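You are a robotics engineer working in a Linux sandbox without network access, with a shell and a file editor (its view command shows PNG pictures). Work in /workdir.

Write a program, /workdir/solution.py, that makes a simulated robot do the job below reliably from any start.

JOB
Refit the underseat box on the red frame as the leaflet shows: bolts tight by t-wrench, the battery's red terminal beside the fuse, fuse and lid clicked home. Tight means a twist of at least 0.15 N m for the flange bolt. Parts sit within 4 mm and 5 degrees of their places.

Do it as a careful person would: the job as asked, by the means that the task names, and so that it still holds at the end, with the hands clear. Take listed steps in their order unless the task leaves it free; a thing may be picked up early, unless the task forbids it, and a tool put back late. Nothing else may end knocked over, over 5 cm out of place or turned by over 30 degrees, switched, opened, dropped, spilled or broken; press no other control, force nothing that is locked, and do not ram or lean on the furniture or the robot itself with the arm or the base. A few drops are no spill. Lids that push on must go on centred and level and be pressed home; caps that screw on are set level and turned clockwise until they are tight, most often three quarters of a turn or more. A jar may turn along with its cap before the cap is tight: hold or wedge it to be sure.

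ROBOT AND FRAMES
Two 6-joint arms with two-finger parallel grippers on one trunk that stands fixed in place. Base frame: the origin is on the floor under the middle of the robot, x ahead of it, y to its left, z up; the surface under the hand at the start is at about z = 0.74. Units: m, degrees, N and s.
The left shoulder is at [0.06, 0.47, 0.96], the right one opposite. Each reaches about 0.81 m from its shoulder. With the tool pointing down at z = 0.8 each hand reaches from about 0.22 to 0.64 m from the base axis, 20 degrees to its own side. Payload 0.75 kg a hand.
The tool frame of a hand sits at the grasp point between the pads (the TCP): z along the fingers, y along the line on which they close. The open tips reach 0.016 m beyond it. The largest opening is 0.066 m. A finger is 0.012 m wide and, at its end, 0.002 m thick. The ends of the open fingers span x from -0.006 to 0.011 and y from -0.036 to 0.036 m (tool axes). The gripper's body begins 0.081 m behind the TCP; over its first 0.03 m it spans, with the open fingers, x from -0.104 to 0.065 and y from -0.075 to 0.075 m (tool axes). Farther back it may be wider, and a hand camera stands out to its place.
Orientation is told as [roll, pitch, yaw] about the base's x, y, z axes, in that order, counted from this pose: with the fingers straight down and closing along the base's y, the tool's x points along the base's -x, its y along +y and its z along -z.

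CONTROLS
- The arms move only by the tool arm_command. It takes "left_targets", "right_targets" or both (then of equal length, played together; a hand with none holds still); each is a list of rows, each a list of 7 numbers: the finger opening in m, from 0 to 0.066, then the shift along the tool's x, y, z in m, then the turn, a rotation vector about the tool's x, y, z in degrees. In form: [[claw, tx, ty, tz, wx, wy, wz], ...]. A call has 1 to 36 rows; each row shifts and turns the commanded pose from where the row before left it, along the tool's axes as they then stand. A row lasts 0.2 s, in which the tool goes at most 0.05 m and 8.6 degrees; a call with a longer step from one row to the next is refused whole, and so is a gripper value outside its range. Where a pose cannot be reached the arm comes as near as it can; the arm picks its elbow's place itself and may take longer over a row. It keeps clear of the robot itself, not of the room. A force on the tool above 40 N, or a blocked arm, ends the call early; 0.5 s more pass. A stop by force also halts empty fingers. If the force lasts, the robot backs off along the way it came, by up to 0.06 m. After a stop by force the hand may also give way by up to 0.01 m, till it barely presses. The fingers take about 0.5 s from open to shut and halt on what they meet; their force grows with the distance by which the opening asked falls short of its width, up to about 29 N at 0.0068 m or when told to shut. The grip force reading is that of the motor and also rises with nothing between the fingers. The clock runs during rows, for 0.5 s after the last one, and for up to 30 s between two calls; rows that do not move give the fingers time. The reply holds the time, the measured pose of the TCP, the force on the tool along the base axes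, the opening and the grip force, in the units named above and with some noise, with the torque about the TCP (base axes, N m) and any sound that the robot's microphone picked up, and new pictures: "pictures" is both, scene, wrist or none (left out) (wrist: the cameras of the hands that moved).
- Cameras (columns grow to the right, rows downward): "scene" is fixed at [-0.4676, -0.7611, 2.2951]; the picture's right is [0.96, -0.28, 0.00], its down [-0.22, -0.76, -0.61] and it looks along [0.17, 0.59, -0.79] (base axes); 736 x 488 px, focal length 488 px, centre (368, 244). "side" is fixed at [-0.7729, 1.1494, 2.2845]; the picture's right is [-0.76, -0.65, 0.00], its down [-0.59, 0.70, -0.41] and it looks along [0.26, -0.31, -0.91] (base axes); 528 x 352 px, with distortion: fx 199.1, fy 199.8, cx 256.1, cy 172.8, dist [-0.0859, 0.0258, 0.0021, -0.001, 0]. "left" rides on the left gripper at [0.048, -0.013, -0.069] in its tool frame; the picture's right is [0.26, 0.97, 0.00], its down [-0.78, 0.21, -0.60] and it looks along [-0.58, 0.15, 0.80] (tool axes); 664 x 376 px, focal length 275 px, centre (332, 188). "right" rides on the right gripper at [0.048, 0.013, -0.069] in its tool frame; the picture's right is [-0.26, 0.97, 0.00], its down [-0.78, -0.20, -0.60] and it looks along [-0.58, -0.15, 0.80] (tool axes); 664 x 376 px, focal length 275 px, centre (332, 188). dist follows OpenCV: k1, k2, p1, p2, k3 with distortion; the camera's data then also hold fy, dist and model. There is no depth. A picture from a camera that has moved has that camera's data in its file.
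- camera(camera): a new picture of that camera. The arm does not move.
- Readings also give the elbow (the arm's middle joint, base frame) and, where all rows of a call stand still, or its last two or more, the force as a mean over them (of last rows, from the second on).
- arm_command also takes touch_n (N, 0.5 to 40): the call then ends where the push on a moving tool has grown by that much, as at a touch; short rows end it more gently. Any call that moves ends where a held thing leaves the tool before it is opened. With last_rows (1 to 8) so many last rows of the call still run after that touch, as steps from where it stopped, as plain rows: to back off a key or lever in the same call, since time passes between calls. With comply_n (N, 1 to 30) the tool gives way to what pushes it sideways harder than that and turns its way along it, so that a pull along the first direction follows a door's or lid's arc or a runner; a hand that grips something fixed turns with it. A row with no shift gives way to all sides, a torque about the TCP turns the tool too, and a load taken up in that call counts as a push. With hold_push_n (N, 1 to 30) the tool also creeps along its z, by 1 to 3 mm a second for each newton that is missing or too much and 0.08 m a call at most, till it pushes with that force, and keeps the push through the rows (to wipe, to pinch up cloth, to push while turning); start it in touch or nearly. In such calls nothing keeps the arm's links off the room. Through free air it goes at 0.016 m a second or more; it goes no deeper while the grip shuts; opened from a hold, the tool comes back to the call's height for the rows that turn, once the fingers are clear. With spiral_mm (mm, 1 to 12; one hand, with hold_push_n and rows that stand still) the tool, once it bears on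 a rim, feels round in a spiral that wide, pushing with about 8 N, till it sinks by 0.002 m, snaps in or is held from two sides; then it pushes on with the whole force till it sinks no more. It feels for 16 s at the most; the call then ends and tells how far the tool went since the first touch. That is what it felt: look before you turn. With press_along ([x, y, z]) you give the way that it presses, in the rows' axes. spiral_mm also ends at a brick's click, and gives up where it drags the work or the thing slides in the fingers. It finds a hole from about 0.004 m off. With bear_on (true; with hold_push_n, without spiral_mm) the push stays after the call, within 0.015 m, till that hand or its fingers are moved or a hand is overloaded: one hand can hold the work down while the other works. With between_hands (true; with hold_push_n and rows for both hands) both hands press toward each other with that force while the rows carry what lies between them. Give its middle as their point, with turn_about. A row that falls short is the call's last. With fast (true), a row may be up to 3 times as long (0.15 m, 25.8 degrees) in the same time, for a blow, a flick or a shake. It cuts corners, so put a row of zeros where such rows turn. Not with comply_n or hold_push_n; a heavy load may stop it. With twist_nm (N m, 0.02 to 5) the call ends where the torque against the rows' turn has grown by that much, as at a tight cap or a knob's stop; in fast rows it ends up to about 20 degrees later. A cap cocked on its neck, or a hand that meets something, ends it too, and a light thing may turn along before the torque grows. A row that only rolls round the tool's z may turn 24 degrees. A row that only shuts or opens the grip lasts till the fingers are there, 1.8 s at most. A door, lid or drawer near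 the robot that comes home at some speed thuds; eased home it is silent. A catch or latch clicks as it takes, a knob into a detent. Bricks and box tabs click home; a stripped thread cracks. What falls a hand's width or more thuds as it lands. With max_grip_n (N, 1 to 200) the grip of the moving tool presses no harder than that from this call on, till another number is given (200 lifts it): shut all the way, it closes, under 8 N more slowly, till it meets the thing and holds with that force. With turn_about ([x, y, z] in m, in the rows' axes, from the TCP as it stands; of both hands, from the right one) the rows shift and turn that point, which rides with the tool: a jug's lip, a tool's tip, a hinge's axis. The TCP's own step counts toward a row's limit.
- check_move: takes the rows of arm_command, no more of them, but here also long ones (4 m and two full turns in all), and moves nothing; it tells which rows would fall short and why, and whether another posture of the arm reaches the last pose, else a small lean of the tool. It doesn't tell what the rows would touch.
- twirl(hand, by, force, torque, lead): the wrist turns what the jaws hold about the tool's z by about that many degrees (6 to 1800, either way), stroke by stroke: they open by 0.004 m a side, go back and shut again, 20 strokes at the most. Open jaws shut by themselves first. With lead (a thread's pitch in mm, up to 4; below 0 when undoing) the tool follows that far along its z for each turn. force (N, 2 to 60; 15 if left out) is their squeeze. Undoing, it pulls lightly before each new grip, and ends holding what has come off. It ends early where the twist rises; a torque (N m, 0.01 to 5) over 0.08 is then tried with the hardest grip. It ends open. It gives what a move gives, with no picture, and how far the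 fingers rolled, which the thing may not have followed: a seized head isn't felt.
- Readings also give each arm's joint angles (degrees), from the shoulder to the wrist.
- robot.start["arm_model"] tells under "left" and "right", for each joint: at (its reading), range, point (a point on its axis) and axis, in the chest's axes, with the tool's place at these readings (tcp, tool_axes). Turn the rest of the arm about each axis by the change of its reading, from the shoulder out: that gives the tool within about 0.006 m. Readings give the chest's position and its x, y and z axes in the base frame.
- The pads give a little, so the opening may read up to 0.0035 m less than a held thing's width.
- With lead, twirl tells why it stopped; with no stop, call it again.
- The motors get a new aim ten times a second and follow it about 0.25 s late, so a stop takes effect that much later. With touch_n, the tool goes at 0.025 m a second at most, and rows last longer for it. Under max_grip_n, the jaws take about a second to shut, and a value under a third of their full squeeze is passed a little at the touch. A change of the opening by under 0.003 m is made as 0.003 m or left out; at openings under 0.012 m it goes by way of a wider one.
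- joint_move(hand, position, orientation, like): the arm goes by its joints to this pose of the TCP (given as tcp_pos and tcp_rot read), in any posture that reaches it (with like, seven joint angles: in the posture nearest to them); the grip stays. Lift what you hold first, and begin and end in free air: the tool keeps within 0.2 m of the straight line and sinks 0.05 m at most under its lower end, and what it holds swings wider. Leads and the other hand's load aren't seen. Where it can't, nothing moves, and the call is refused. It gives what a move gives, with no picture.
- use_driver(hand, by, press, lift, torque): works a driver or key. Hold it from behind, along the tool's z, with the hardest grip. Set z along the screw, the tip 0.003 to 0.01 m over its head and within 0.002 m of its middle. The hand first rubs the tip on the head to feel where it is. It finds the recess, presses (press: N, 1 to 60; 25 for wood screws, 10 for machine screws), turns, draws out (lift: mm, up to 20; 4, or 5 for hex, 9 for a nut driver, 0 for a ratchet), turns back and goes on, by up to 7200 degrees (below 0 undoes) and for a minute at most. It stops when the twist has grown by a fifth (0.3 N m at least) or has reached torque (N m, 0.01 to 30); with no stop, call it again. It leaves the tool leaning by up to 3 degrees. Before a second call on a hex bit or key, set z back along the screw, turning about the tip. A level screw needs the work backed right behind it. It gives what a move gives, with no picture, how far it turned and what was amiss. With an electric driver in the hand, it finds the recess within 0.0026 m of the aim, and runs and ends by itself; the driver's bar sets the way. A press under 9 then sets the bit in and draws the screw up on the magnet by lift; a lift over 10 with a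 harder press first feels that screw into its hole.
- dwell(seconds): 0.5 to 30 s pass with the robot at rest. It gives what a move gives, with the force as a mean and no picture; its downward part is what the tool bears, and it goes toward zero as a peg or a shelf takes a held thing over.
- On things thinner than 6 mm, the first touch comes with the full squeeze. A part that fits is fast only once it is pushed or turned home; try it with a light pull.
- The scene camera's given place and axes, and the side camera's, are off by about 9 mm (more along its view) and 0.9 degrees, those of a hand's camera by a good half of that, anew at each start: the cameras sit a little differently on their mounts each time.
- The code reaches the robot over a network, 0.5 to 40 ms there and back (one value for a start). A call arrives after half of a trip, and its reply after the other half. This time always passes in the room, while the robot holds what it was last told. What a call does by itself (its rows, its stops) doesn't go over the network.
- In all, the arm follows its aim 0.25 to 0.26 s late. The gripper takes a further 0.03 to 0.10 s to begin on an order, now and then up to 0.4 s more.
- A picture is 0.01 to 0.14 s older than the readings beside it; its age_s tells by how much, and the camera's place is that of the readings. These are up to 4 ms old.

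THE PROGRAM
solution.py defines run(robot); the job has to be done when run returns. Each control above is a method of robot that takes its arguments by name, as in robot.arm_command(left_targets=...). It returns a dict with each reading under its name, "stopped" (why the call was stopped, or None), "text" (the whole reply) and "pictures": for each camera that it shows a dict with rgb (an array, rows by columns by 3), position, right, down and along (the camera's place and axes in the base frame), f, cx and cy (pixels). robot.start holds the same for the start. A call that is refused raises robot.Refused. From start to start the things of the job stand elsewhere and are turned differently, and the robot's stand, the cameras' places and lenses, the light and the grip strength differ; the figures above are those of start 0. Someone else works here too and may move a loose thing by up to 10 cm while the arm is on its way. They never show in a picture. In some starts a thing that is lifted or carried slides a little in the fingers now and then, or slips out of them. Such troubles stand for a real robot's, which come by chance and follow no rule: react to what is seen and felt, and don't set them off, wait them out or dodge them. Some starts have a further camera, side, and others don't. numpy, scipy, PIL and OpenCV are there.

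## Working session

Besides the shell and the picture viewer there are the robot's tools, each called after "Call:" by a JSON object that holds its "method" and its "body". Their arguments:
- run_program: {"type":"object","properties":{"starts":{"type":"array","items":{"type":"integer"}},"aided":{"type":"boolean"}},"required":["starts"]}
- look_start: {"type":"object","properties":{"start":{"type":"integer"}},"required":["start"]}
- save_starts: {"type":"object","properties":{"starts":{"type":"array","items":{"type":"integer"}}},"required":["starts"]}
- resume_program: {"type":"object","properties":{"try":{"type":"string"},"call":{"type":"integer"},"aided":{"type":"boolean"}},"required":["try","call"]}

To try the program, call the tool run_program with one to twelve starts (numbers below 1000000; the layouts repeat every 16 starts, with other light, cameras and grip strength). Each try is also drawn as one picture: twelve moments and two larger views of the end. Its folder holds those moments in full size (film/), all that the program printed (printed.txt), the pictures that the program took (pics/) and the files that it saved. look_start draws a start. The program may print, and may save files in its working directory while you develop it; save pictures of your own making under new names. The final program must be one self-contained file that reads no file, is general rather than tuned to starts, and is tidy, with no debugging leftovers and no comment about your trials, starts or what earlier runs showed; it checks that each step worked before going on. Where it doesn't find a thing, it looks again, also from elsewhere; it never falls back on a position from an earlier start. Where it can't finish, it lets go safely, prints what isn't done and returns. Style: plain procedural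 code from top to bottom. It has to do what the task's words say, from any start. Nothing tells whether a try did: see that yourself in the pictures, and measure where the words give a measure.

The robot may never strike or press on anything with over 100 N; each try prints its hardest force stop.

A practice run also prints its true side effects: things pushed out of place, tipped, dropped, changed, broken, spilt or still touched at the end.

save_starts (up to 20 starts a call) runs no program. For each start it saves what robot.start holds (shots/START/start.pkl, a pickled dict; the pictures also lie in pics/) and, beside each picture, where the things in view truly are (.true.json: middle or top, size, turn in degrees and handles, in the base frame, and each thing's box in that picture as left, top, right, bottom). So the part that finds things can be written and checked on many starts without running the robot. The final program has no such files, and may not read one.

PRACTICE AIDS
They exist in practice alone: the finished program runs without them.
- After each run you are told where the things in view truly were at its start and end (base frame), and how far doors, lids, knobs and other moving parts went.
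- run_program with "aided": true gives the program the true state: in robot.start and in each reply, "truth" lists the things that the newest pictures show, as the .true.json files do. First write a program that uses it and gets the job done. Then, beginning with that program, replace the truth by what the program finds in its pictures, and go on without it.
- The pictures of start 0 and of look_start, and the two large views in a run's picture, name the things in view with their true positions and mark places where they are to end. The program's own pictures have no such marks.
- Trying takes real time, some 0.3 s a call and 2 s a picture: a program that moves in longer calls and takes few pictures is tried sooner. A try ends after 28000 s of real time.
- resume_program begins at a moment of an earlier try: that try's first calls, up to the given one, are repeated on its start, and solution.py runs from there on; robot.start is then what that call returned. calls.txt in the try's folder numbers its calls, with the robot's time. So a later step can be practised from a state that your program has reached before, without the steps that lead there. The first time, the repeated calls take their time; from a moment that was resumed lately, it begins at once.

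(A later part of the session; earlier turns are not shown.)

```bash
cd /workdir; cat src/p1*.py src/p2*.py src/p3*.py src/p4*.py
```

```text
"""Refit the underseat box on the red frame: box, four bolts, battery, fuse, lid."""
from heapq import heappop, heappush
from itertools import combinations, product

import cv2
import numpy as np
import scipy.sparse as sparse
from scipy.sparse.csgraph import connected_components, dijkstra
from scipy.spatial import ConvexHull
from scipy.spatial.distance import cdist
from scipy.spatial.transform import Rotation

MM = 0.001
X, Y, Z = np.eye(3)
HANDS = ('left', 'right')
OTHER = {'left': 'right', 'right': 'left'}
SIDE = {'left': 1, 'right': -1}
RANDOM = np.random.default_rng(0)

NOW = {}      # the robot, its last readings and the height of the table
ARM = {}      # for each hand: its calibration, its last order and what it holds
PLACE = {}    # for each thing: its pose
WORLD = {}    # for each thing: the blocks that the arms have to keep clear of
THREADS = {}  # for two of the frame's holes: their place, and the views that showed them
FITTED = set()    # the things that are in their places


class Failed(Exception):
    """A step could not be done."""


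# ---------------------------------------------------------------- geometry

def unit(v):
    return np.asarray(v, float) / np.linalg.norm(v, axis=-1, keepdims=True)


def rot(axis, degrees):
    return Rotation.from_rotvec(np.asarray(axis, float) * np.radians(degrees)).as_matrix()


def rz(degrees):
    c, s = np.cos(np.radians(degrees)), np.sin(np.radians(degrees))
    return np.array([[c, -s, 0], [s, c, 0], [0, 0, 1]])


def ry(degrees):
    c, s = np.cos(np.radians(degrees)), np.sin(np.radians(degrees))
    return np.array([[c, 0, s], [0, 1, 0], [-s, 0, c]])


def rvec(R):
    return np.degrees(Rotation.from_matrix(R).as_rotvec())


def pose(R, p=(0, 0, 0)):
    T = np.eye(4)
    T[:3, :3], T[:3, 3] = R, p
    return T


def shift(p):
    return pose(np.eye(3), p)


def up(height):
    return shift(Z * height)


def about(point, R):
    return shift(point) @ pose(R) @ shift(-np.asarray(point))


def inv(T):
    return pose(T[:3, :3].T, -T[:3, :3].T @ T[:3, 3])


def at(T, points):
    return np.asarray(points, float) @ T[:3, :3].T + T[:3, 3]


def twist(v):
    """The pose for a shift in mm and a rotation vector in degrees."""
    return pose(rot(v[3:], 1), np.asarray(v[:3]) * MM)


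def apart(A, B):
    return np.linalg.norm(A[:3, 3] - B[:3, 3])


def angle(A, B):
    cosine = (np.sum(A[:3, :3] * B[:3, :3]) - 1) / 2
    return np.degrees(np.arccos(np.clip(cosine, -1, 1)))


def between(A, B, t):
    R = rot(rvec(B[:3, :3] @ A[:3, :3].T), t) @ A[:3, :3]
    return pose(R, A[:3, 3] + t * (B - A)[:3, 3])


def bearing(v):
    return np.degrees(np.arctan2(v[1], v[0]))


def slant(v):
    """The angle between a direction and the vertical."""
    return np.degrees(np.arctan2(np.hypot(v[0], v[1]), v[2]))


def wrap(degrees, period=360):
    return (np.asarray(degrees) + period / 2) % period - period / 2


def level(T):
    return pose(rz(bearing(T[:3, 0])), T[:3, 3])


# -------------------------------------------------------------- kinematics

DOWN = np.diag([-1.0, 1, -1])
SHOULDER = {h: np.array([0.06, 0.47 * SIDE[h], 0.96]) for h in HANDS}
JOINT_SIGN = {'left': np.array([-1.0, 1, 1, -1, 1, -1]), 'right': np.ones(6)}
UPPER_ARM, FOREARM, HAND = np.array([0.0595, 0, 0.3]), 0.3, 0.1998
LOWEST = np.array([-175, -104, 2, -175, -105, -175])
HIGHEST = np.array([175, 70, 178, 175, 126, 175])
AHEAD = np.array([0, 9, 130, 0, 41, 0])    # in this posture the fingertips are about where they are read
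STIFFNESS = np.array([300, 160, 250, 65, 110, 10])
STALL = 12.2    # N m; the shoulder can hold more than this, but it cannot rise against it
HEAVY = 0.3     # kg; a thing of this mass droops in the fingers, and cannot be lifted far out
PAD = np.array([2.7, 0, 12]) * MM    # middle of the fingertips' pads in the tool frame
MOUNT = {h: pose(Rotation.from_matrix([[0.2565 * s, -0.7752, -0.5772], [0.9666, 0.2057 * s, 0.1532 * s],
                                       [0, -0.5972, 0.8021]]).as_matrix(), [0.0477, -0.0127 * s, -0.0697])
         for h, s in SIDE.items()}    # each hand's camera in its tool frame, by design


def pointing(azimuth, tilt, roll=0):
    """The tool leaning from straight down toward an azimuth; with no roll its camera is low."""
    return rz(azimuth) @ ry(-tilt) @ DOWN @ rz(roll)


def chain(h, q):
    """The joints' axes, a point on each of them, and the pose of the tool."""
    R1 = rz(q[0])
    R2 = R1 @ ry(q[1])
    R3 = R2 @ ry(q[2])
    R4 = R3 @ rz(q[3])
    R5 = R4 @ ry(q[4])
    elbow = SHOULDER[h] + R2 @ UPPER_ARM
    wrist = elbow + R3[:, 2] * FOREARM
    axes = np.array([Z, R1[:, 1], R2[:, 1], R3[:, 2], R4[:, 1], R5[:, 2]])
    points = np.array([SHOULDER[h], SHOULDER[h], elbow, wrist, wrist, wrist])
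    return axes, points, pose(R5 @ rz(q[5]), wrist + R5[:, 2] * HAND)


def fk(h, q):
    return chain(h, q)[2]


def ik(h, T, near, margin):
    """The joint angles nearest to `near` that reach T, or None."""
    w = T[:3, 3] - T[:3, 2] * HAND - SHOULDER[h]
    upper, crank = np.linalg.norm(UPPER_ARM), slant(UPPER_ARM)
    cosine = (w @ w - upper ** 2 - FOREARM ** 2) / (2 * upper * FOREARM)
    if abs(cosine) > 1 - margin * 0.006:
        return None
    bend = np.arccos(min(cosine, 1))
    lead = np.degrees(np.arctan2(FOREARM * np.sin(bend), upper + FOREARM * cosine))
    arm = [bearing(w), slant(w) - lead - crank, np.degrees(bend) + crank]
    M = (rz(arm[0]) @ ry(arm[1] + arm[2])).T @ T[:3, :3]
    a, b, c = bearing(M[:, 2]), slant(M[:, 2]), bearing([-M[2, 0], M[2, 1]])
    both = [np.array(arm + [a, b, c]), np.array(arm + [wrap(a + 180), -b, wrap(c + 180)])]
    fit = [q for q in both if np.all(q > LOWEST + margin) and np.all(q < HIGHEST - margin)]
    return min(fit, key=lambda q: np.abs(q - near).sum(), default=None)


def read_pose(h):
    R = Rotation.from_euler('xyz', NOW['read'][h + '_tcp_rot'], degrees=True).as_matrix()
    return pose(R @ DOWN, NOW['read'][h + '_tcp_pos'])


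def joints(h):
    """The joint angles as read, made finer by the reading of the tool's pose."""
    q = np.delete(NOW['read'][h + '_joint angles'], 2) * JOINT_SIGN[h]
    fine = ik(h, read_pose(h), q, -10)
    return fine if fine is not None and np.abs(fine - q).max() < 0.15 else q


def opening(h):
    return NOW['read'][h + '_finger_gap']


def actual(h, q):
    """The true joint angles at these readings: the pose that is read is shifted, and the joints' zeros are off."""
    return ik(h, shift(ARM[h]['bias']) @ fk(h, q), q, -90) + ARM[h]['offsets']


def tool_at(h, q):
    """Where the tool truly is at these joint readings."""
    return ARM[h]['base'] @ fk(h, actual(h, q))


def here(h):
    return tool_at(h, joints(h))


def goal(h):
    return tool_at(h, ARM[h]['q'])


def solve(h, T, near=None, margin=3):
    """The joint readings at which the tool truly is at T, or None."""
    arm = ARM[h]
    q = ik(h, inv(arm['base']) @ T, arm['q'] if near is None else near, margin)
    return None if q is None else ik(h, shift(-arm['bias']) @ fk(h, q - arm['offsets']), q, 0.5)


def arc(h, q0, q1, step=0.035, turn=7):
    """Even steps of the joints from q0 to q1."""
    Ts = [fk(h, q) for q in np.linspace(q0, q1, 7)]
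    longest = max(max(apart(A, B) / step, angle(A, B) / turn) for A, B in zip(Ts, Ts[1:]))
    return list(np.linspace(q0, q1, int(6 * longest) + 2)[1:])


def trace(h, q0, poses):
    """The joint angles along some poses of the tool, or None if one can't be reached."""
    qs = [q0]
    for T in poses:
        q = solve(h, T, qs[-1], 1.5)
        if q is None or np.abs(q - qs[-1]).max() > 35:
            return None
        qs.append(q)
    return qs[1:]


def straight(h, q0, B, step=0.02, turn=6):
    A = tool_at(h, q0)
    n = int(max(apart(A, B) / step, angle(A, B) / turn)) + 1
    return trace(h, q0, [between(A, B, (i + 1) / n) for i in range(n)])


# ------------------------------------------------- driving the soft joints

def call(control, **arguments):
    reply = getattr(NOW['robot'], control)(**arguments)
    if 'left_tcp_pos' in reply:
        NOW['read'] = reply
    NOW['clicks'] += any(word in str(reply.get('heard')) for word in ('snap', 'click'))
    return reply


def torques(h, q, force, point):
    """The joint torques from a force on a point that is given in the tool frame."""
    axes, points, T = chain(h, q)
    return np.cross(axes, at(T, point) - points) @ force


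def weights(h, q, mass, centre):
    """The joint torques from the arm's own weight, and those from a load with its centre in the tool frame."""
    axes, points, T = chain(h, q)
    shoulder, elbow, wrist = points[1:4]
    links = ((0.8, 0.3 * shoulder + 0.7 * elbow, 2), (0.35, 0.65 * elbow + 0.35 * wrist, 3),
             (0.45, 0.15 * elbow + 0.85 * wrist, 4), (0.85, wrist + 0.07 * T[:3, 2], 6))
    own = np.zeros(6)
    for kg, point, n in links:
        own[:n] -= 9.81 * kg * np.cross(axes[:n], point - points[:n])[:, 2]
    return own, torques(h, q, -9.81 * mass * Z, centre)


def strain(h, q, load=None):
    """The torque on the shoulder, with what the hand holds or with a load of this mass and centre."""
    return sum(weights(h, q, *(load or (ARM[h]['mass'], ARM[h]['centre']))))[1]


def may_rise(h, q):
    return ARM[h]['mass'] < HEAVY or strain(h, q) < NOW['limit']


def tipped(h, T, degrees):
    """The tool's pose T with the wrist tipped toward the shoulder about the foot of what the hand holds."""
    outward = unit((at(T, -HAND * Z) - SHOULDER[h]) * [1, 1, 0])
    return about(at(T, ARM[h]['inside'][:3, 3]), rot(np.cross(outward, Z), degrees)) @ T


def spared(h, q0, q1):
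    """The joints q1, with the load tipped a little if the shoulder would have to rise from q0 but cannot."""
    if q1[1] > q0[1] - 0.1 or may_rise(h, q0):
        return q1
    for degrees in np.arange(0, 6, 0.1):
        q = solve(h, tipped(h, tool_at(h, q1), -degrees), q1, 0.5)
        if q is not None and q[1] >= q0[1]:
            return q
    raise Failed('the %s shoulder cannot lift its load' % h)


def aim(h, q, way=0):
    """The aim that holds the joints at q against gravity, and against friction on their way."""
    own, load = weights(h, q, ARM[h]['mass'], ARM[h]['centre'])
    sag = own * [0, 0.125, 0.15, 0.5, 0.3, 0] + np.degrees(load / STIFFNESS)
    friction = [0.13, 0.19, 0.12, 0.22, 0.25, 0.11] + np.abs(own + load) * [0, 0.08, 0.083, 0.12, 0, 0]
    return q - sag + friction * way


def send(h, aims, gap=None, **options):
    """Play a list of joint aims as rows, and tell if they ran to their end."""
    arm, rows = ARM[h], []
    arm['gap'] = arm['gap'] if gap is None else gap
    for q in aims:
        A, B = fk(h, arm['aim']), fk(h, q)
        n = int(max(apart(A, B) / 0.04, angle(A, B) / 7.5)) + 1
        for step in np.linspace(arm['aim'], q, n + 1)[1:]:
            B = fk(h, step)
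            D, A = inv(A) @ B, B
            rows.append([float(x) for x in (arm['gap'], *D[:3, 3], *rvec(D[:3, :3]))])
        arm['aim'] = q
    for i in range(0, len(rows), 36):
        reply = call('arm_command', **{h + '_targets': rows[i:i + 36]}, **options)
        if reply['stopped'] or 'out of reach' in reply['text']:
            resync(h)
            if reply['stopped'] and not options:
                raise Failed('the %s arm was %s' % (h, reply['stopped']))
            return False
    return True


def resync(h):
    """Order the pose in which the arm is, so that the running sum of the rows is known again."""
    arm = ARM[h]
    arm['q'] = joints(h)
    arm['aim'] = aim(h, arm['q'])
    T = fk(h, arm['aim'])
    turn = Rotation.from_matrix(T[:3, :3] @ DOWN).as_euler('xyz', degrees=True)
    like = np.insert(arm['q'] * JOINT_SIGN[h], 2, 0)
    try:
        call('joint_move', hand=h, position=T[:3, 3].tolist(), orientation=turn.tolist(), like=like.tolist())
    except NOW['robot'].Refused:
        arm['aim'] = arm['q']


def follow(h, qs, gap=None, **options):
    """Lead the joints through qs, taking up their friction on the way and easing off at the end.
    The more the shoulder bears, the more slowly it can rise."""
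    last, way, aims = joints(h), np.zeros(6), []
    q = last
    for target in qs:
        target = spared(h, q, target)
        rows = int(max(q[1] - target[1], 0) / max(1.8 * (STALL - strain(h, q)), 0.25)) + 1
        for q in np.linspace(q, target, rows + 1)[1:]:
            moves = np.abs(q - last) > [0.03, 0.03 if may_rise(h, q) else 0.11, 0.03, 0.03, 0.03, 0.03]
            way, last = np.where(moves, np.sign(q - last), way), np.where(moves, q, last)
            aims.append(aim(h, q, 0.85 * way))
    ARM[h]['q'] = q
    return send(h, aims + [aims[-1], aim(h, q)], gap, **options)


def learn(h, gain=0.2):
    """The sum of the rows drifts: after a move in free air, correct it by where the arm came to rest."""
    ARM[h]['aim'] = ARM[h]['aim'] + gain * np.clip(joints(h) - ARM[h]['q'], -2, 2)


def line(h, T, gap=None, step=0.02):
    qs = straight(h, ARM[h]['q'], T, step)
    if qs is None or not follow(h, qs, gap):
        raise Failed('a straight move is out of reach of the %s arm' % h)


def grip(h, gap):
    send(h, [ARM[h]['aim']] * 2, gap)
    return opening(h)


def settle(h, T, point=PAD, tolerance=0.0005, lever=0.012, tries=8):
    """Bring the tool to T by small pushes on a few joints at a time. What counts is the place of
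    `point`, its height less than the rest, and the turn as it shows on an arm of length `lever`."""
    weight, boost = np.array([1, 1, 0.5]), np.full(6, 0.7)
    scatter = np.array([0.2, 0.35, 0.3, 0.2, 0.2, 0.1]) * MM
    for attempt in range(tries + 1):
        q = joints(h)
        now = tool_at(h, q)
        error = np.r_[(at(T, point) - at(now, point)) * weight, lever * np.radians(rvec((T @ inv(now))[:3, :3]))]
        if np.linalg.norm(error) < tolerance or attempt == tries:
            break
        J = np.radians(np.r_[[torques(h, q, row, point) for row in np.diag(weight)], lever * chain(h, q)[0].T])
        plans, free = [], may_rise(h, q)
        for some in (list(c) for n in range(1, 6) for c in combinations(range(6), n)):
            dq = np.zeros(6)
            dq[some] = np.linalg.solve(J[:, some].T @ J[:, some] + 1e-7 * np.eye(len(some)), J[:, some].T @ error)
            if dq[1] >= 0 or free:
                plans.append((np.sum((error - J @ dq) ** 2) + 1e-7 * dq @ dq + np.sum(scatter[some] ** 2), dq))
        dq = min(plans, key=lambda plan: plan[0])[1]
        ARM[h]['q'] = q + dq
        send(h, [aim(h, q + dq, np.sign(dq) * boost)] * 2 + [aim(h, q + dq)])
        done = np.divide(joints(h) - q, dq, out=np.ones(6), where=dq != 0)
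        boost += 0.12 * (done < 0.5) - 0.1 * (done > 1.5)
        learn(h, 0.3)
    ARM[h]['q'] = q
    return np.linalg.norm(error) < tolerance


def hold(h, name=None, points=(), mass=0, centre=PAD):
    """Note what a hand holds: its outline, mass and centre, in the tool frame."""
    ARM[h].update(thing=name, held=np.reshape(points, (-1, 3)), mass=mass, centre=centre)


def begin(robot):
< truncated lines 405-512 >
...   U = shift(0.01 * way) @ tool_at(h, qs[-1])
            cell = tuple(np.round((U - T)[:3, 3] / 0.004))
            step = None if cell in seen else solve(h, U, qs[-1], 1)
            seen.add(cell)
            if step is not None and (not arriving or step[1] < qs[-1][1] or may_rise(h, step)):
                left = clearance(h, step, gap)
                if inside or left > min(room, 0.008) - 0.0005:
                    heappush(fringe, (0.002 * len(qs) - left - 0.3 * (U - T)[2, 3], len(seen), left, qs + [step]))
    return best[1]


def waypoints(h, q0, q1):
    """Postures by way of which the arm may get from q0 to q1, starting with these two."""
    nodes = [q0, q1, parked(h)]
    for q in (q0, q1):
        T = tool_at(h, q)
        for rise, back in product((0, 0.04, 0.1, 0.18), (0, 0.05, 0.12)):
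            nodes.append(solve(h, up(rise) @ T @ up(-back), q) if rise or back else None)
        nodes += [np.r_[q[0], parked(h)[1:3], q[3:]], np.r_[q[0], parked(h)[1:5], q[5]]]
        nodes += [q + by * np.array([0, -1, bend, 0, 0.8 - bend, 0]) for by, bend in ((10, 0), (20, 0), (20, 1), (35, 1))]
        for turn, *by in RANDOM.normal((0, 0, 0, 0.12), (80, 0.07, 0.07, 0.06), (40 * (ARM[h]['mass'] > HEAVY), 4)):
            nodes.append(solve(h, shift(by) @ about(at(T, ARM[h]['centre']), rz(turn)) @ T, q))
    nodes += list((q0 + q1) / 2 + RANDOM.normal(0, 1, (30, 6)) * [15, 15, 15, 25, 25, 25] - [0, 15, 0, 0, 0, 0])
    return np.array([q for q in nodes if q is not None and np.all((q > LOWEST) & (q < HIGHEST))])


def route(h, q1, gap=None, margin=0.015, lean=25):
    """A way for the joints to q1 that keeps clear of everything and a load about upright, or None."""
    def slope(q):
        return slant((tool_at(h, q) @ ARM[h]['inside'])[:3, 2]) if ARM[h]['mass'] > 0.1 else 0

    def room(q):
        return -1 if slope(q) > lean else clearance(h, q, gap)

    def free(qs, need):
        return all(room(b) > need and (b[1] > a[1] - 0.1 or may_rise(h, a)) for a, b in zip(qs, qs[1:]))

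    def leg(a, b, need):
        qs = straight(h, a, tool_at(h, b)) if ARM[h]['mass'] > HEAVY else None
        if qs and np.abs(qs[-1] - b).max() < 1 and min(abs(q[4]) for q in qs) > 12 and free([a] + qs, need):
            return qs
        return arc(h, a, b) if free([a] + arc(h, a, b, 0.02, 7), need) else None

    gap, lean = max(ARM[h]['gap'], gap or 0), lean + max(slope(ARM[h]['q']), slope(q1))
    first, last = way_out(h, ARM[h]['q'], gap, margin), way_out(h, q1, gap, margin, True)
    nodes = waypoints(h, first[-1], last[-1])
    cost = np.linalg.norm((nodes[:, None] - nodes) * [1, 1, 1, 0.4, 0.4, 0.2], axis=2) + 10
    rooms, legs = {}, {}
    while True:
        length, before = dijkstra(sparse.csr_matrix(cost), indices=1, return_predecessors=True)
        if np.isinf(length[0]):
            return None
        i, way = 0, first[1:]
        while i != 1:
            j = before[i]
            for k in {i, j} - set(rooms):
                rooms[k] = room(nodes[k])
            if j > 1 and rooms[j] < margin:
                cost[j], cost[:, j] = 0, 0
                break
            if (i, j) not in legs:
                legs[i, j] = leg(nodes[i], nodes[j], min(margin, rooms[i] - MM, rooms[j] - MM))
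            if legs[i, j] is None:
                cost[j, i] = 0
                break
            way += legs[i, j] + [nodes[j]] * int(j != 1)
            i = j
        else:
            return way + last[::-1]


def travel(h, q, gap=None):
    if q is None:
        raise Failed('a place is out of reach of the %s arm' % h)
    heavy = ARM[h]['mass'] > HEAVY
    for margin, lean in zip((0.05, 0.035, 0.035, 0.02) if heavy else (0.015, 0.015, 0.01, 0.006), (8, 8, 15, 25)):
        way = route(h, q, gap, margin, lean if heavy else 25)
        if way is not None and follow(h, way, gap):
            return learn(h)
    raise Failed('there is no free way for the %s arm' % h)


def park(h):
    if np.abs(ARM[h]['q'] - parked(h)).max() > 2:
        travel(h, parked(h))


# ------------------------------------------------------------------ seeing

FOCAL, WIDTH, HEIGHT = 275.4, 664, 376
LENS = np.array([[FOCAL, 0, 331.5], [0, FOCAL, 187.5], [0, 0, 1]])
WHOLE = np.pad(np.ones((HEIGHT - 6, WIDTH - 6)), 3)
TENSORS = {}    # the edge images that were last used


def project(camera, points):
    p = (np.asarray(points) - camera[:3, 3]) @ camera[:3, :3] @ LENS.T
    return p[..., :2] / np.maximum(p[..., 2:], 0.005)


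def rays(camera, pixels):
    return unit(np.c_[pixels, np.ones(len(pixels))] @ np.linalg.inv(LENS).T @ camera[:3, :3].T)


def on_plane(camera, pixels, z):
    d = rays(camera, pixels)
    return camera[:3, 3] + d * ((z - camera[2, 3]) / np.minimum(d[:, 2:], -0.05))


def finger_parts(gap):
    """The fingers as four convex clouds of points."""
    return [(finger_outline(depths) + Y * gap / 2) * [1, side, 1]
            for side, depths in product((1, -1), ([0, 16, 46], [46, 56, 66, 75]))]


def free_pixels(h, gap):
    """The part of a hand's picture that its own fingers leave free."""
    mask = np.ones((HEIGHT, WIDTH), np.uint8)
    for part in finger_parts(gap):
        grown = (part[:, None] + lattice(*[(-1.5, 1.5)] * 3)).reshape(-1, 3)
        pixels = np.clip(project(ARM[h]['mount'], grown), -3000, 3000).astype(np.int32)
        cv2.fillConvexPoly(mask, cv2.convexHull(pixels), 0)
    mask[:3] = mask[-3:] = mask[:, :3] = mask[:, -3:] = 0
    return mask


def place_view(view):
    h = view['hand']
    view['tool'] = tool_at(h, view['q'])
    view['camera'] = view['tool'] @ ARM[h]['mount']
    view['free'] = free_pixels(h, view['gap'])
    return view


def snap(h):
    picture = call('camera', camera=h)['pictures'][h]
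    NOW['pictures'] += 1
    return place_view(dict(number=NOW['pictures'], hand=h, rgb=picture['rgb'], q=joints(h), gap=opening(h)))


def hidden(eye, points, solids):
    """Which points lie behind one of these convex solids."""
    result = np.zeros(len(points), bool)
    way = unit(eye - points)
    far = np.linalg.norm(eye - points, axis=1)
    for faces in solids:
        rate = way @ faces[:, :3].T
        depth = faces[:, 3] - 0.15 * MM - points @ faces[:, :3].T
        t = depth / np.where(np.abs(rate) < 1e-9, 1e-9, rate)
        enter = np.where(rate < 0, t, 0).max(1)
        leave = np.minimum(np.where(rate >= 0, t, 9).min(1), far)
        result |= np.maximum(enter, 0) < leave
    return result


def look_pose(h, target, distance, tilt, azimuth, spin=0, row=130):
    """The tool's pose that shows a target between the open fingers, the camera leaning by `tilt`."""
    mount = ARM[h]['mount']
    sight = rays(mount, [[332 + 8 * SIDE[h], row]])[0]
    R = pointing(azimuth, tilt, spin) @ rot(unit(np.cross(sight, Z)), slant(sight))
    return pose(R, target - R @ (mount[:3, 3] + sight * distance))


def look(target, distance, count=1, skip=(), tilts=(0, 45), h=None):
    """Pictures of a place from different sides, taken by the nearer hand unless one is named."""
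    if h is None:
        h = 'left' if target[1] > 0 else 'right'
        park(OTHER[h])
    solids = [b for name, blocks in WORLD.items() if name not in skip for b in blocks]
    solids.append(block(goal(OTHER[h]), (-104, 70), (-80, 80), (-300, -55)))
    options = []
    for n, (far, *how) in enumerate(RANDOM.uniform((0, tilts[0], -180, -180), (1, tilts[1], 180, 180), (3000, 4))):
        if n > 600 and len(options) > 30:
            break
        T = look_pose(h, target, distance + (0.2 * far ** 3 if n < 1200 else 0.4 * far), *how)
        q = solve(h, T, parked(h), 8)
        if q is not None and abs(q[3]) < 110 and abs(q[5]) < 140:
            options.append((q, at(T, ARM[h]['mount'][:3, 3]) - target))
    views = []

    def cost(option):
        q, eye = option
        alike = sum(max(0, 0.55 - np.linalg.norm(unit(eye) - unit(v['camera'][:3, 3] - target))) for v in views)
        return np.linalg.norm(eye) / distance + 4 * alike + 0.001 * np.abs(q - ARM[h]['q']).sum() + 0.003 * slant(eye)

    while len(views) < count and options:
        options.sort(key=cost)
        while options:
            q, eye = options.pop(0)
            if clearance(h, q, 0.066) > 0.015 and not hidden(target + eye, target[None], solids)[0]:
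                way = route(h, q, 0.066)
                if way is not None and follow(h, way, 0.066):
                    learn(h)
                    views.append(snap(h))
                    break
    return views


def look_again(view):
    travel(view['hand'], view['q'], 0.066)
    return snap(view['hand'])


def showing(views, point, within=0.6):
    """The views that show a point from no farther than `within`, the nearest first."""
    def distance(view):
        u, v = project(view['camera'], point)
        inside = 25 < u < WIDTH - 25 and 20 < v < HEIGHT - 20 and view['free'][int(v), int(u)]
        return np.linalg.norm(view['camera'][:3, 3] - point) if inside else np.inf
    return [view for view in sorted(views, key=distance) if distance(view) < within]


# Things are known by their edges. A shape is made of prisms and of flat markings, all in mm.

def ring(radius, corners=20, x=0, y=0):
    a = np.arange(corners) * 2 * np.pi / corners
    return np.c_[x + radius * np.cos(a), y + radius * np.sin(a)]


def rectangle(xs, ys):
    return np.array([(xs[0], ys[0]), (xs[1], ys[0]), (xs[1], ys[1]), (xs[0], ys[1])], float)


def prism(outline, z0, z1, smooth=False):
    """The edges and faces of an upright prism whose outline runs anticlockwise."""
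    a = np.c_[outline, np.zeros(len(outline))]
    b = np.roll(a, -1, 0)
    normals = unit(np.cross(b - a, Z))
    edges = []
    for i, n in enumerate(normals):
        edges += [(a[i] + Z * z1, b[i] + Z * z1, n, Z, True), (a[i] + Z * z0, b[i] + Z * z0, n, -Z, True),
                  (a[i] + Z * z0, a[i] + Z * z1, n, normals[i - 1], not smooth)]
    faces = np.r_[np.c_[normals, np.sum(normals * a, 1) * MM], [[0, 0, 1, z1 * MM], [0, 0, -1, -z0 * MM]]]
    return edges, [faces]


def rod(a, b, radius):
    """A round bar from a to b."""
    way = np.subtract(b, a)
    R = rz(bearing(way)) @ ry(slant(way))
    edges, (faces,) = prism(ring(radius, 24), 0, np.linalg.norm(way), True)
    normals = faces[:, :3] @ R.T
    return ([(R @ p + a, R @ q + a, R @ n1, R @ n2, crease) for p, q, n1, n2, crease in edges],
            [np.c_[normals, faces[:, 3] + normals @ a * MM]])


def marking(outline, z, closed=True):
    a = np.c_[outline, np.full(len(outline), z)]
    return [(p, q, Z, Z, True) for p, q in zip(a, np.roll(a, -1, 0) if closed else a[1:])], []


def shape(spacing, *parts):
    """Sample the edges of some parts about every `spacing` mm."""
    rows = []
    for a, b, n1, n2, crease in (edge for edges, _ in parts for edge in edges):
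        length = np.linalg.norm(b - a)
        n = max(1, round(length / spacing))
        rows += [((a + (b - a) * (i + 0.5) / n) * MM, unit(b - a), n1, n2, crease, length / n) for i in range(n)]
    names = 'points', 'along', 'face1', 'face2', 'crease', 'length'
    return dict(zip(names, map(np.array, zip(*rows))), solids=[s for _, solids in parts for s in solids])


def log_image(view):
    return cv2.GaussianBlur(np.log(view['rgb'].astype(np.float32) + 25), (0, 0), 0.6)


def products(image):
    """The products of an image's slopes along its columns and rows, as a mean over the colours."""
    gx, gy = (cv2.Scharr(image, -1, *order, scale=1 / 32) for order in ((1, 0), (0, 1)))
    return [cv2.transform(p, np.full((1, 3), 1 / 3)) for p in (gx * gx, gx * gy, gy * gy)]


def gradients(view, blur):
    """The structure tensor of a picture, spread over `blur` pixels."""
    key = view['number'], blur
    if key in TENSORS:
        J = TENSORS.pop(key)
    elif blur:
        J = gradients(view, 0)
        J = cv2.GaussianBlur(J * (0.05 / (np.sqrt(J[..., :1] + J[..., 2:]) + 0.02)) ** 1.5, (0, 0), blur)
    else:
        J = np.dstack(products(log_image(view)))
    TENSORS[key] = J
    if len(TENSORS) > 20:
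        del TENSORS[next(iter(TENSORS))]
    return J


def seen_edges(view, model, T, solids=()):
    """The edge samples that a view shows of a shape at T: points, normals in the picture, weights."""
    camera = view['camera']
    eye = at(inv(T), camera[:3, 3])
    front1, front2 = (np.sum((eye - model['points']) * model[f], 1) > 0 for f in ('face1', 'face2'))
    k = np.flatnonzero(np.where(model['crease'], front1 | front2, front1 ^ front2))
    k = k[~hidden(eye, model['points'][k], model['solids'])]
    points = at(T, model['points'][k])
    pixels = project(camera, points)
    along = project(camera, points + model['along'][k] @ T[:3, :3].T * 0.1 * MM) - pixels + 1e-9
    u, v = np.clip(pixels, 0, [WIDTH - 1, HEIGHT - 1]).astype(int).T
    shown = (view['free'][v, u] > 0) & ~hidden(camera[:3, 3], points, solids)
    weight = model['length'][k] * np.minimum(np.linalg.norm(along, axis=1) * 10, 2.5)
    return points[shown], unit(along[shown] @ [[0, 1], [-1, 0]]), weight[shown]


def edge_scores(views, model, T, changes, blur=0, solids=(), pivot=None):
    """How well the pictures' edges bear out a shape at T after each of some changes (mm, degrees)."""
    pivot = T[:3, 3] if pivot is None else pivot
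    turns = Rotation.from_rotvec(np.radians(changes[:, 3:])).as_matrix()
    total, weights = np.zeros(len(changes)), 1e-9
    for view in views:
        points, n, weight = seen_edges(view, model, T, solids)
        if len(points):
            moved = (points - pivot) @ turns.transpose(0, 2, 1) + pivot + changes[:, None, :3] * MM
            pixels = project(view['camera'], moved).astype(np.float32)
            J = cv2.remap(gradients(view, blur), pixels, None, cv2.INTER_LINEAR)
            across = J[..., 0] * n[:, 0] ** 2 + 2 * J[..., 1] * n[:, 0] * n[:, 1] + J[..., 2] * n[:, 1] ** 2
            a, b = (np.sqrt(np.maximum(x, 0)) for x in (across, J[..., 0] + J[..., 2] - across))
            total += (a / (a + 0.05) - b / (b + 0.05)) @ weight
            weights += weight.sum()
    return total / weights, weights


def refine(views, model, T, spread, blurs=(2, 2, 1, 1, 0, 0, 0, 0), solids=(), pull=0.002, pivot=None):
    """The pose near T that fits the pictures best, and its score; `spread` is its doubt (mm, degrees)."""
    spread = np.array(spread, float)
    root, moved = np.diag(spread), np.zeros(6)
    for blur in blurs:
        changes = RANDOM.normal(0, 1, (300, 6)) @ root
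        changes[0] = 0
        scores = edge_scores(views, model, T, changes, blur, solids, pivot)[0]
        scores -= pull * np.sum(((moved + changes) / np.maximum(spread, 1e-9)) ** 2, 1)
        best = changes[np.argsort(-scores)[:20]]
        step = best[:10].mean(0)
        moved += step
        T = shift(step[:3] * MM) @ about(T[:3, 3] if pivot is None else pivot, rot(step[3:], 1)) @ T
        root = np.linalg.qr(np.r_[(best - step) / np.sqrt(14), 0.3 * root], mode='r')
    return T, edge_scores(views, model, T, np.zeros((1, 6)), 0, solids)[0][0]
```

```bash
cd /workdir; tail -22 src/p2.py; sed -n 1,100p src/p3.py
```

```text
        ARM[h]['q'] = q + dq
        send(h, [aim(h, q + dq, np.sign(dq) * boost)] * 2 + [aim(h, q + dq)])
        done = np.divide(joints(h) - q, dq, out=np.ones(6), where=dq != 0)
        boost += 0.12 * (done < 0.5) - 0.1 * (done > 1.5)
        learn(h, 0.3)
    ARM[h]['q'] = q
    return np.linalg.norm(error) < tolerance


def hold(h, name=None, points=(), mass=0, centre=PAD):
    """Note what a hand holds: its outline, mass and centre, in the tool frame."""
    ARM[h].update(thing=name, held=np.reshape(points, (-1, 3)), mass=mass, centre=centre)


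def begin(robot):
    NOW.update(robot=robot, read=robot.start, table=0.74, pictures=0, clicks=0, missed=[], tried=[],
               chance=0, limit=STALL)
    cv2.setNumThreads(1)
    for h in HANDS:
        ARM[h] = dict(gap=0.066, base=np.eye(4), bias=np.zeros(3), offsets=np.zeros(6), mount=MOUNT[h])
        hold(h)
        resync(h)


# ------------------------------------------------------------ keeping clear

def block(T, xs, ys, zs):
    """The six faces of a block that spans these ranges (mm) in the frame T."""
    normals = np.r_[T[:3, :3].T, -T[:3, :3].T]
    reach = np.array([xs[1], ys[1], zs[1], -xs[0], -ys[0], -zs[0]]) * MM
    return np.c_[normals, reach + normals @ T[:3, 3]]


def lattice(xs, ys, zs, spacing=20):
    """Points that fill a block with these ranges (mm)."""
    rows = [np.linspace(a, b, int(np.ceil((b - a) / spacing)) + 1) for a, b in (xs, ys, zs)]
    return np.array(list(product(*rows))) * MM


def finger_outline(depths):
    """Points round one finger at these depths behind its tip (mm); y counts from its pad."""
    points = []
    for d in depths:
        back = np.interp(d, [0, 16, 66, 76, 97], [-2, -7, -29, -29, -22])
        front = np.interp(d, [0, 16, 46, 64, 97], [7.5, 11, 18, 28, 22])
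        thick = np.interp(d, [0, 16, 56, 97], [2, 8.5, 25, 26])
        points += product((back, (back + front) / 2, front), (0, thick), [16 - d])
    return np.array(points) * MM


FINGER = finger_outline([0, 4, 8, 13, 19, 26, 35, 45, 56, 66, 80, 95])
GRIPPER = np.r_[lattice((-32, 25), (-75, 75), (-100, -81)), lattice((-104, -80), (-25, 25), (-130, -98)),
                lattice((-70, -50), (-25, 25), (-135, -108)), lattice((43, 65), (-25, 25), (-88, -68))]


def links(h, q):
    """Balls that cover the arm from the shoulder to the back of the gripper."""
    _, points, T = chain(h, actual(h, q))
    stations = points[1], points[2], points[3], at(T, -0.115 * Z)
    return at(ARM[h]['base'], np.concatenate([np.linspace(a, b, n + 1)[1:]
                                              for a, b, n in zip(stations, stations[1:], (6, 10, 3))]))


def hand_points(gap):
    finger = FINGER + Y * gap / 2
    return np.r_[finger, finger * [1, -1, 1], GRIPPER]


def distances(points, skip=()):
    """How far each point is from the nearest thing."""
    result = np.full(len(points), 1.0) if 'table' in skip else points[:, 2] - NOW['table']
    faces = [b for name, blocks in WORLD.items() if name not in skip for b in blocks]
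    if faces:
        faces = np.transpose(faces, (1, 0, 2))
        heights = faces[..., :3] @ points.T - faces[..., 3:]
        result = np.minimum(result, heights.max(0).min(0))
    return result


def clearance(h, q, gap=None, skip=(), tips=0.0):
    """The room that arm, hand and load have at q; the fingertips may come closer by `tips`."""
    T, balls = tool_at(h, q), links(h, q)
    local = np.r_[hand_points(ARM[h]['gap'] if gap is None else gap),
                  ARM[h]['held'][:0 if 'load' in skip else None]]
    points = np.r_[at(T, local), balls]
    allowance = np.r_[tips * np.clip((local[:, 2] + 0.05) / 0.04, 0, 1), np.full(len(balls), -0.037)]
    own = np.r_[points[:len(local)], balls[15:16] * [1, 1, 0]] - SHOULDER[h]
    own[:, 2] = np.maximum(own[:, 2], 0)
    berth = 0.07 if 'shoulder' in skip else 0.11
    room = min(np.min(distances(points, skip) + allowance), np.linalg.norm(own, axis=1).min() - berth)
    if 'other arm' not in skip:
        g = OTHER[h]
        others = np.r_[links(g, ARM[g]['q'])[6:], at(goal(g), np.r_[hand_points(ARM[g]['gap']), ARM[g]['held']][::5])]
        if np.linalg.norm(others - T[:3, 3], axis=1).min() < 0.4:
            gaps = np.linalg.norm(points[::3, None] - others, axis=2) + np.minimum(allowance[::3, None], 0)
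            room = min(room, gaps[:, :13].min() - 0.045, gaps[:, 13:].min() - 0.02)
    return room


def least_room(h, qs, gap=None, skip=(), tips=0.0):
    return -1 if qs is None else min(clearance(h, q, gap, skip, tips) for q in qs)


def parked(h):
    return np.array([-5 * SIDE[h], -35, 115, 0, 85, 0.0])


def posture(h, T, margin=3):
    """The usual posture for a pose of the tool, or None."""
    return solve(h, T, parked(h) * [1, 1, 1, 1, -T[2, 2], 1], margin)


def way_out(h, q, gap, margin, arriving=False):
    """Small steps, upward by preference, that lead from q to where the arm has room, or back from there.
    From inside something they only lead up or back."""
    T, best = tool_at(h, q), (clearance(h, q, gap), [q])
    ways = unit([Z, -T[:3, 2], Z - T[:3, 2] + 1e-6, *[side + rise * Z for side in (X, -X, Y, -Y) for rise in (0, 1)]])
    fringe, seen = [(0, 0, *best)], {(0, 0, 0)}
    while fringe and best[0] < margin and len(seen) < 300:
        _, _, room, qs = heappop(fringe)
        best, inside = max(best, (room, qs), key=lambda way: way[0]), room < -0.003
        for way in ways[:3 if inside else None] if room < margin and len(qs) < 12 else ():
```

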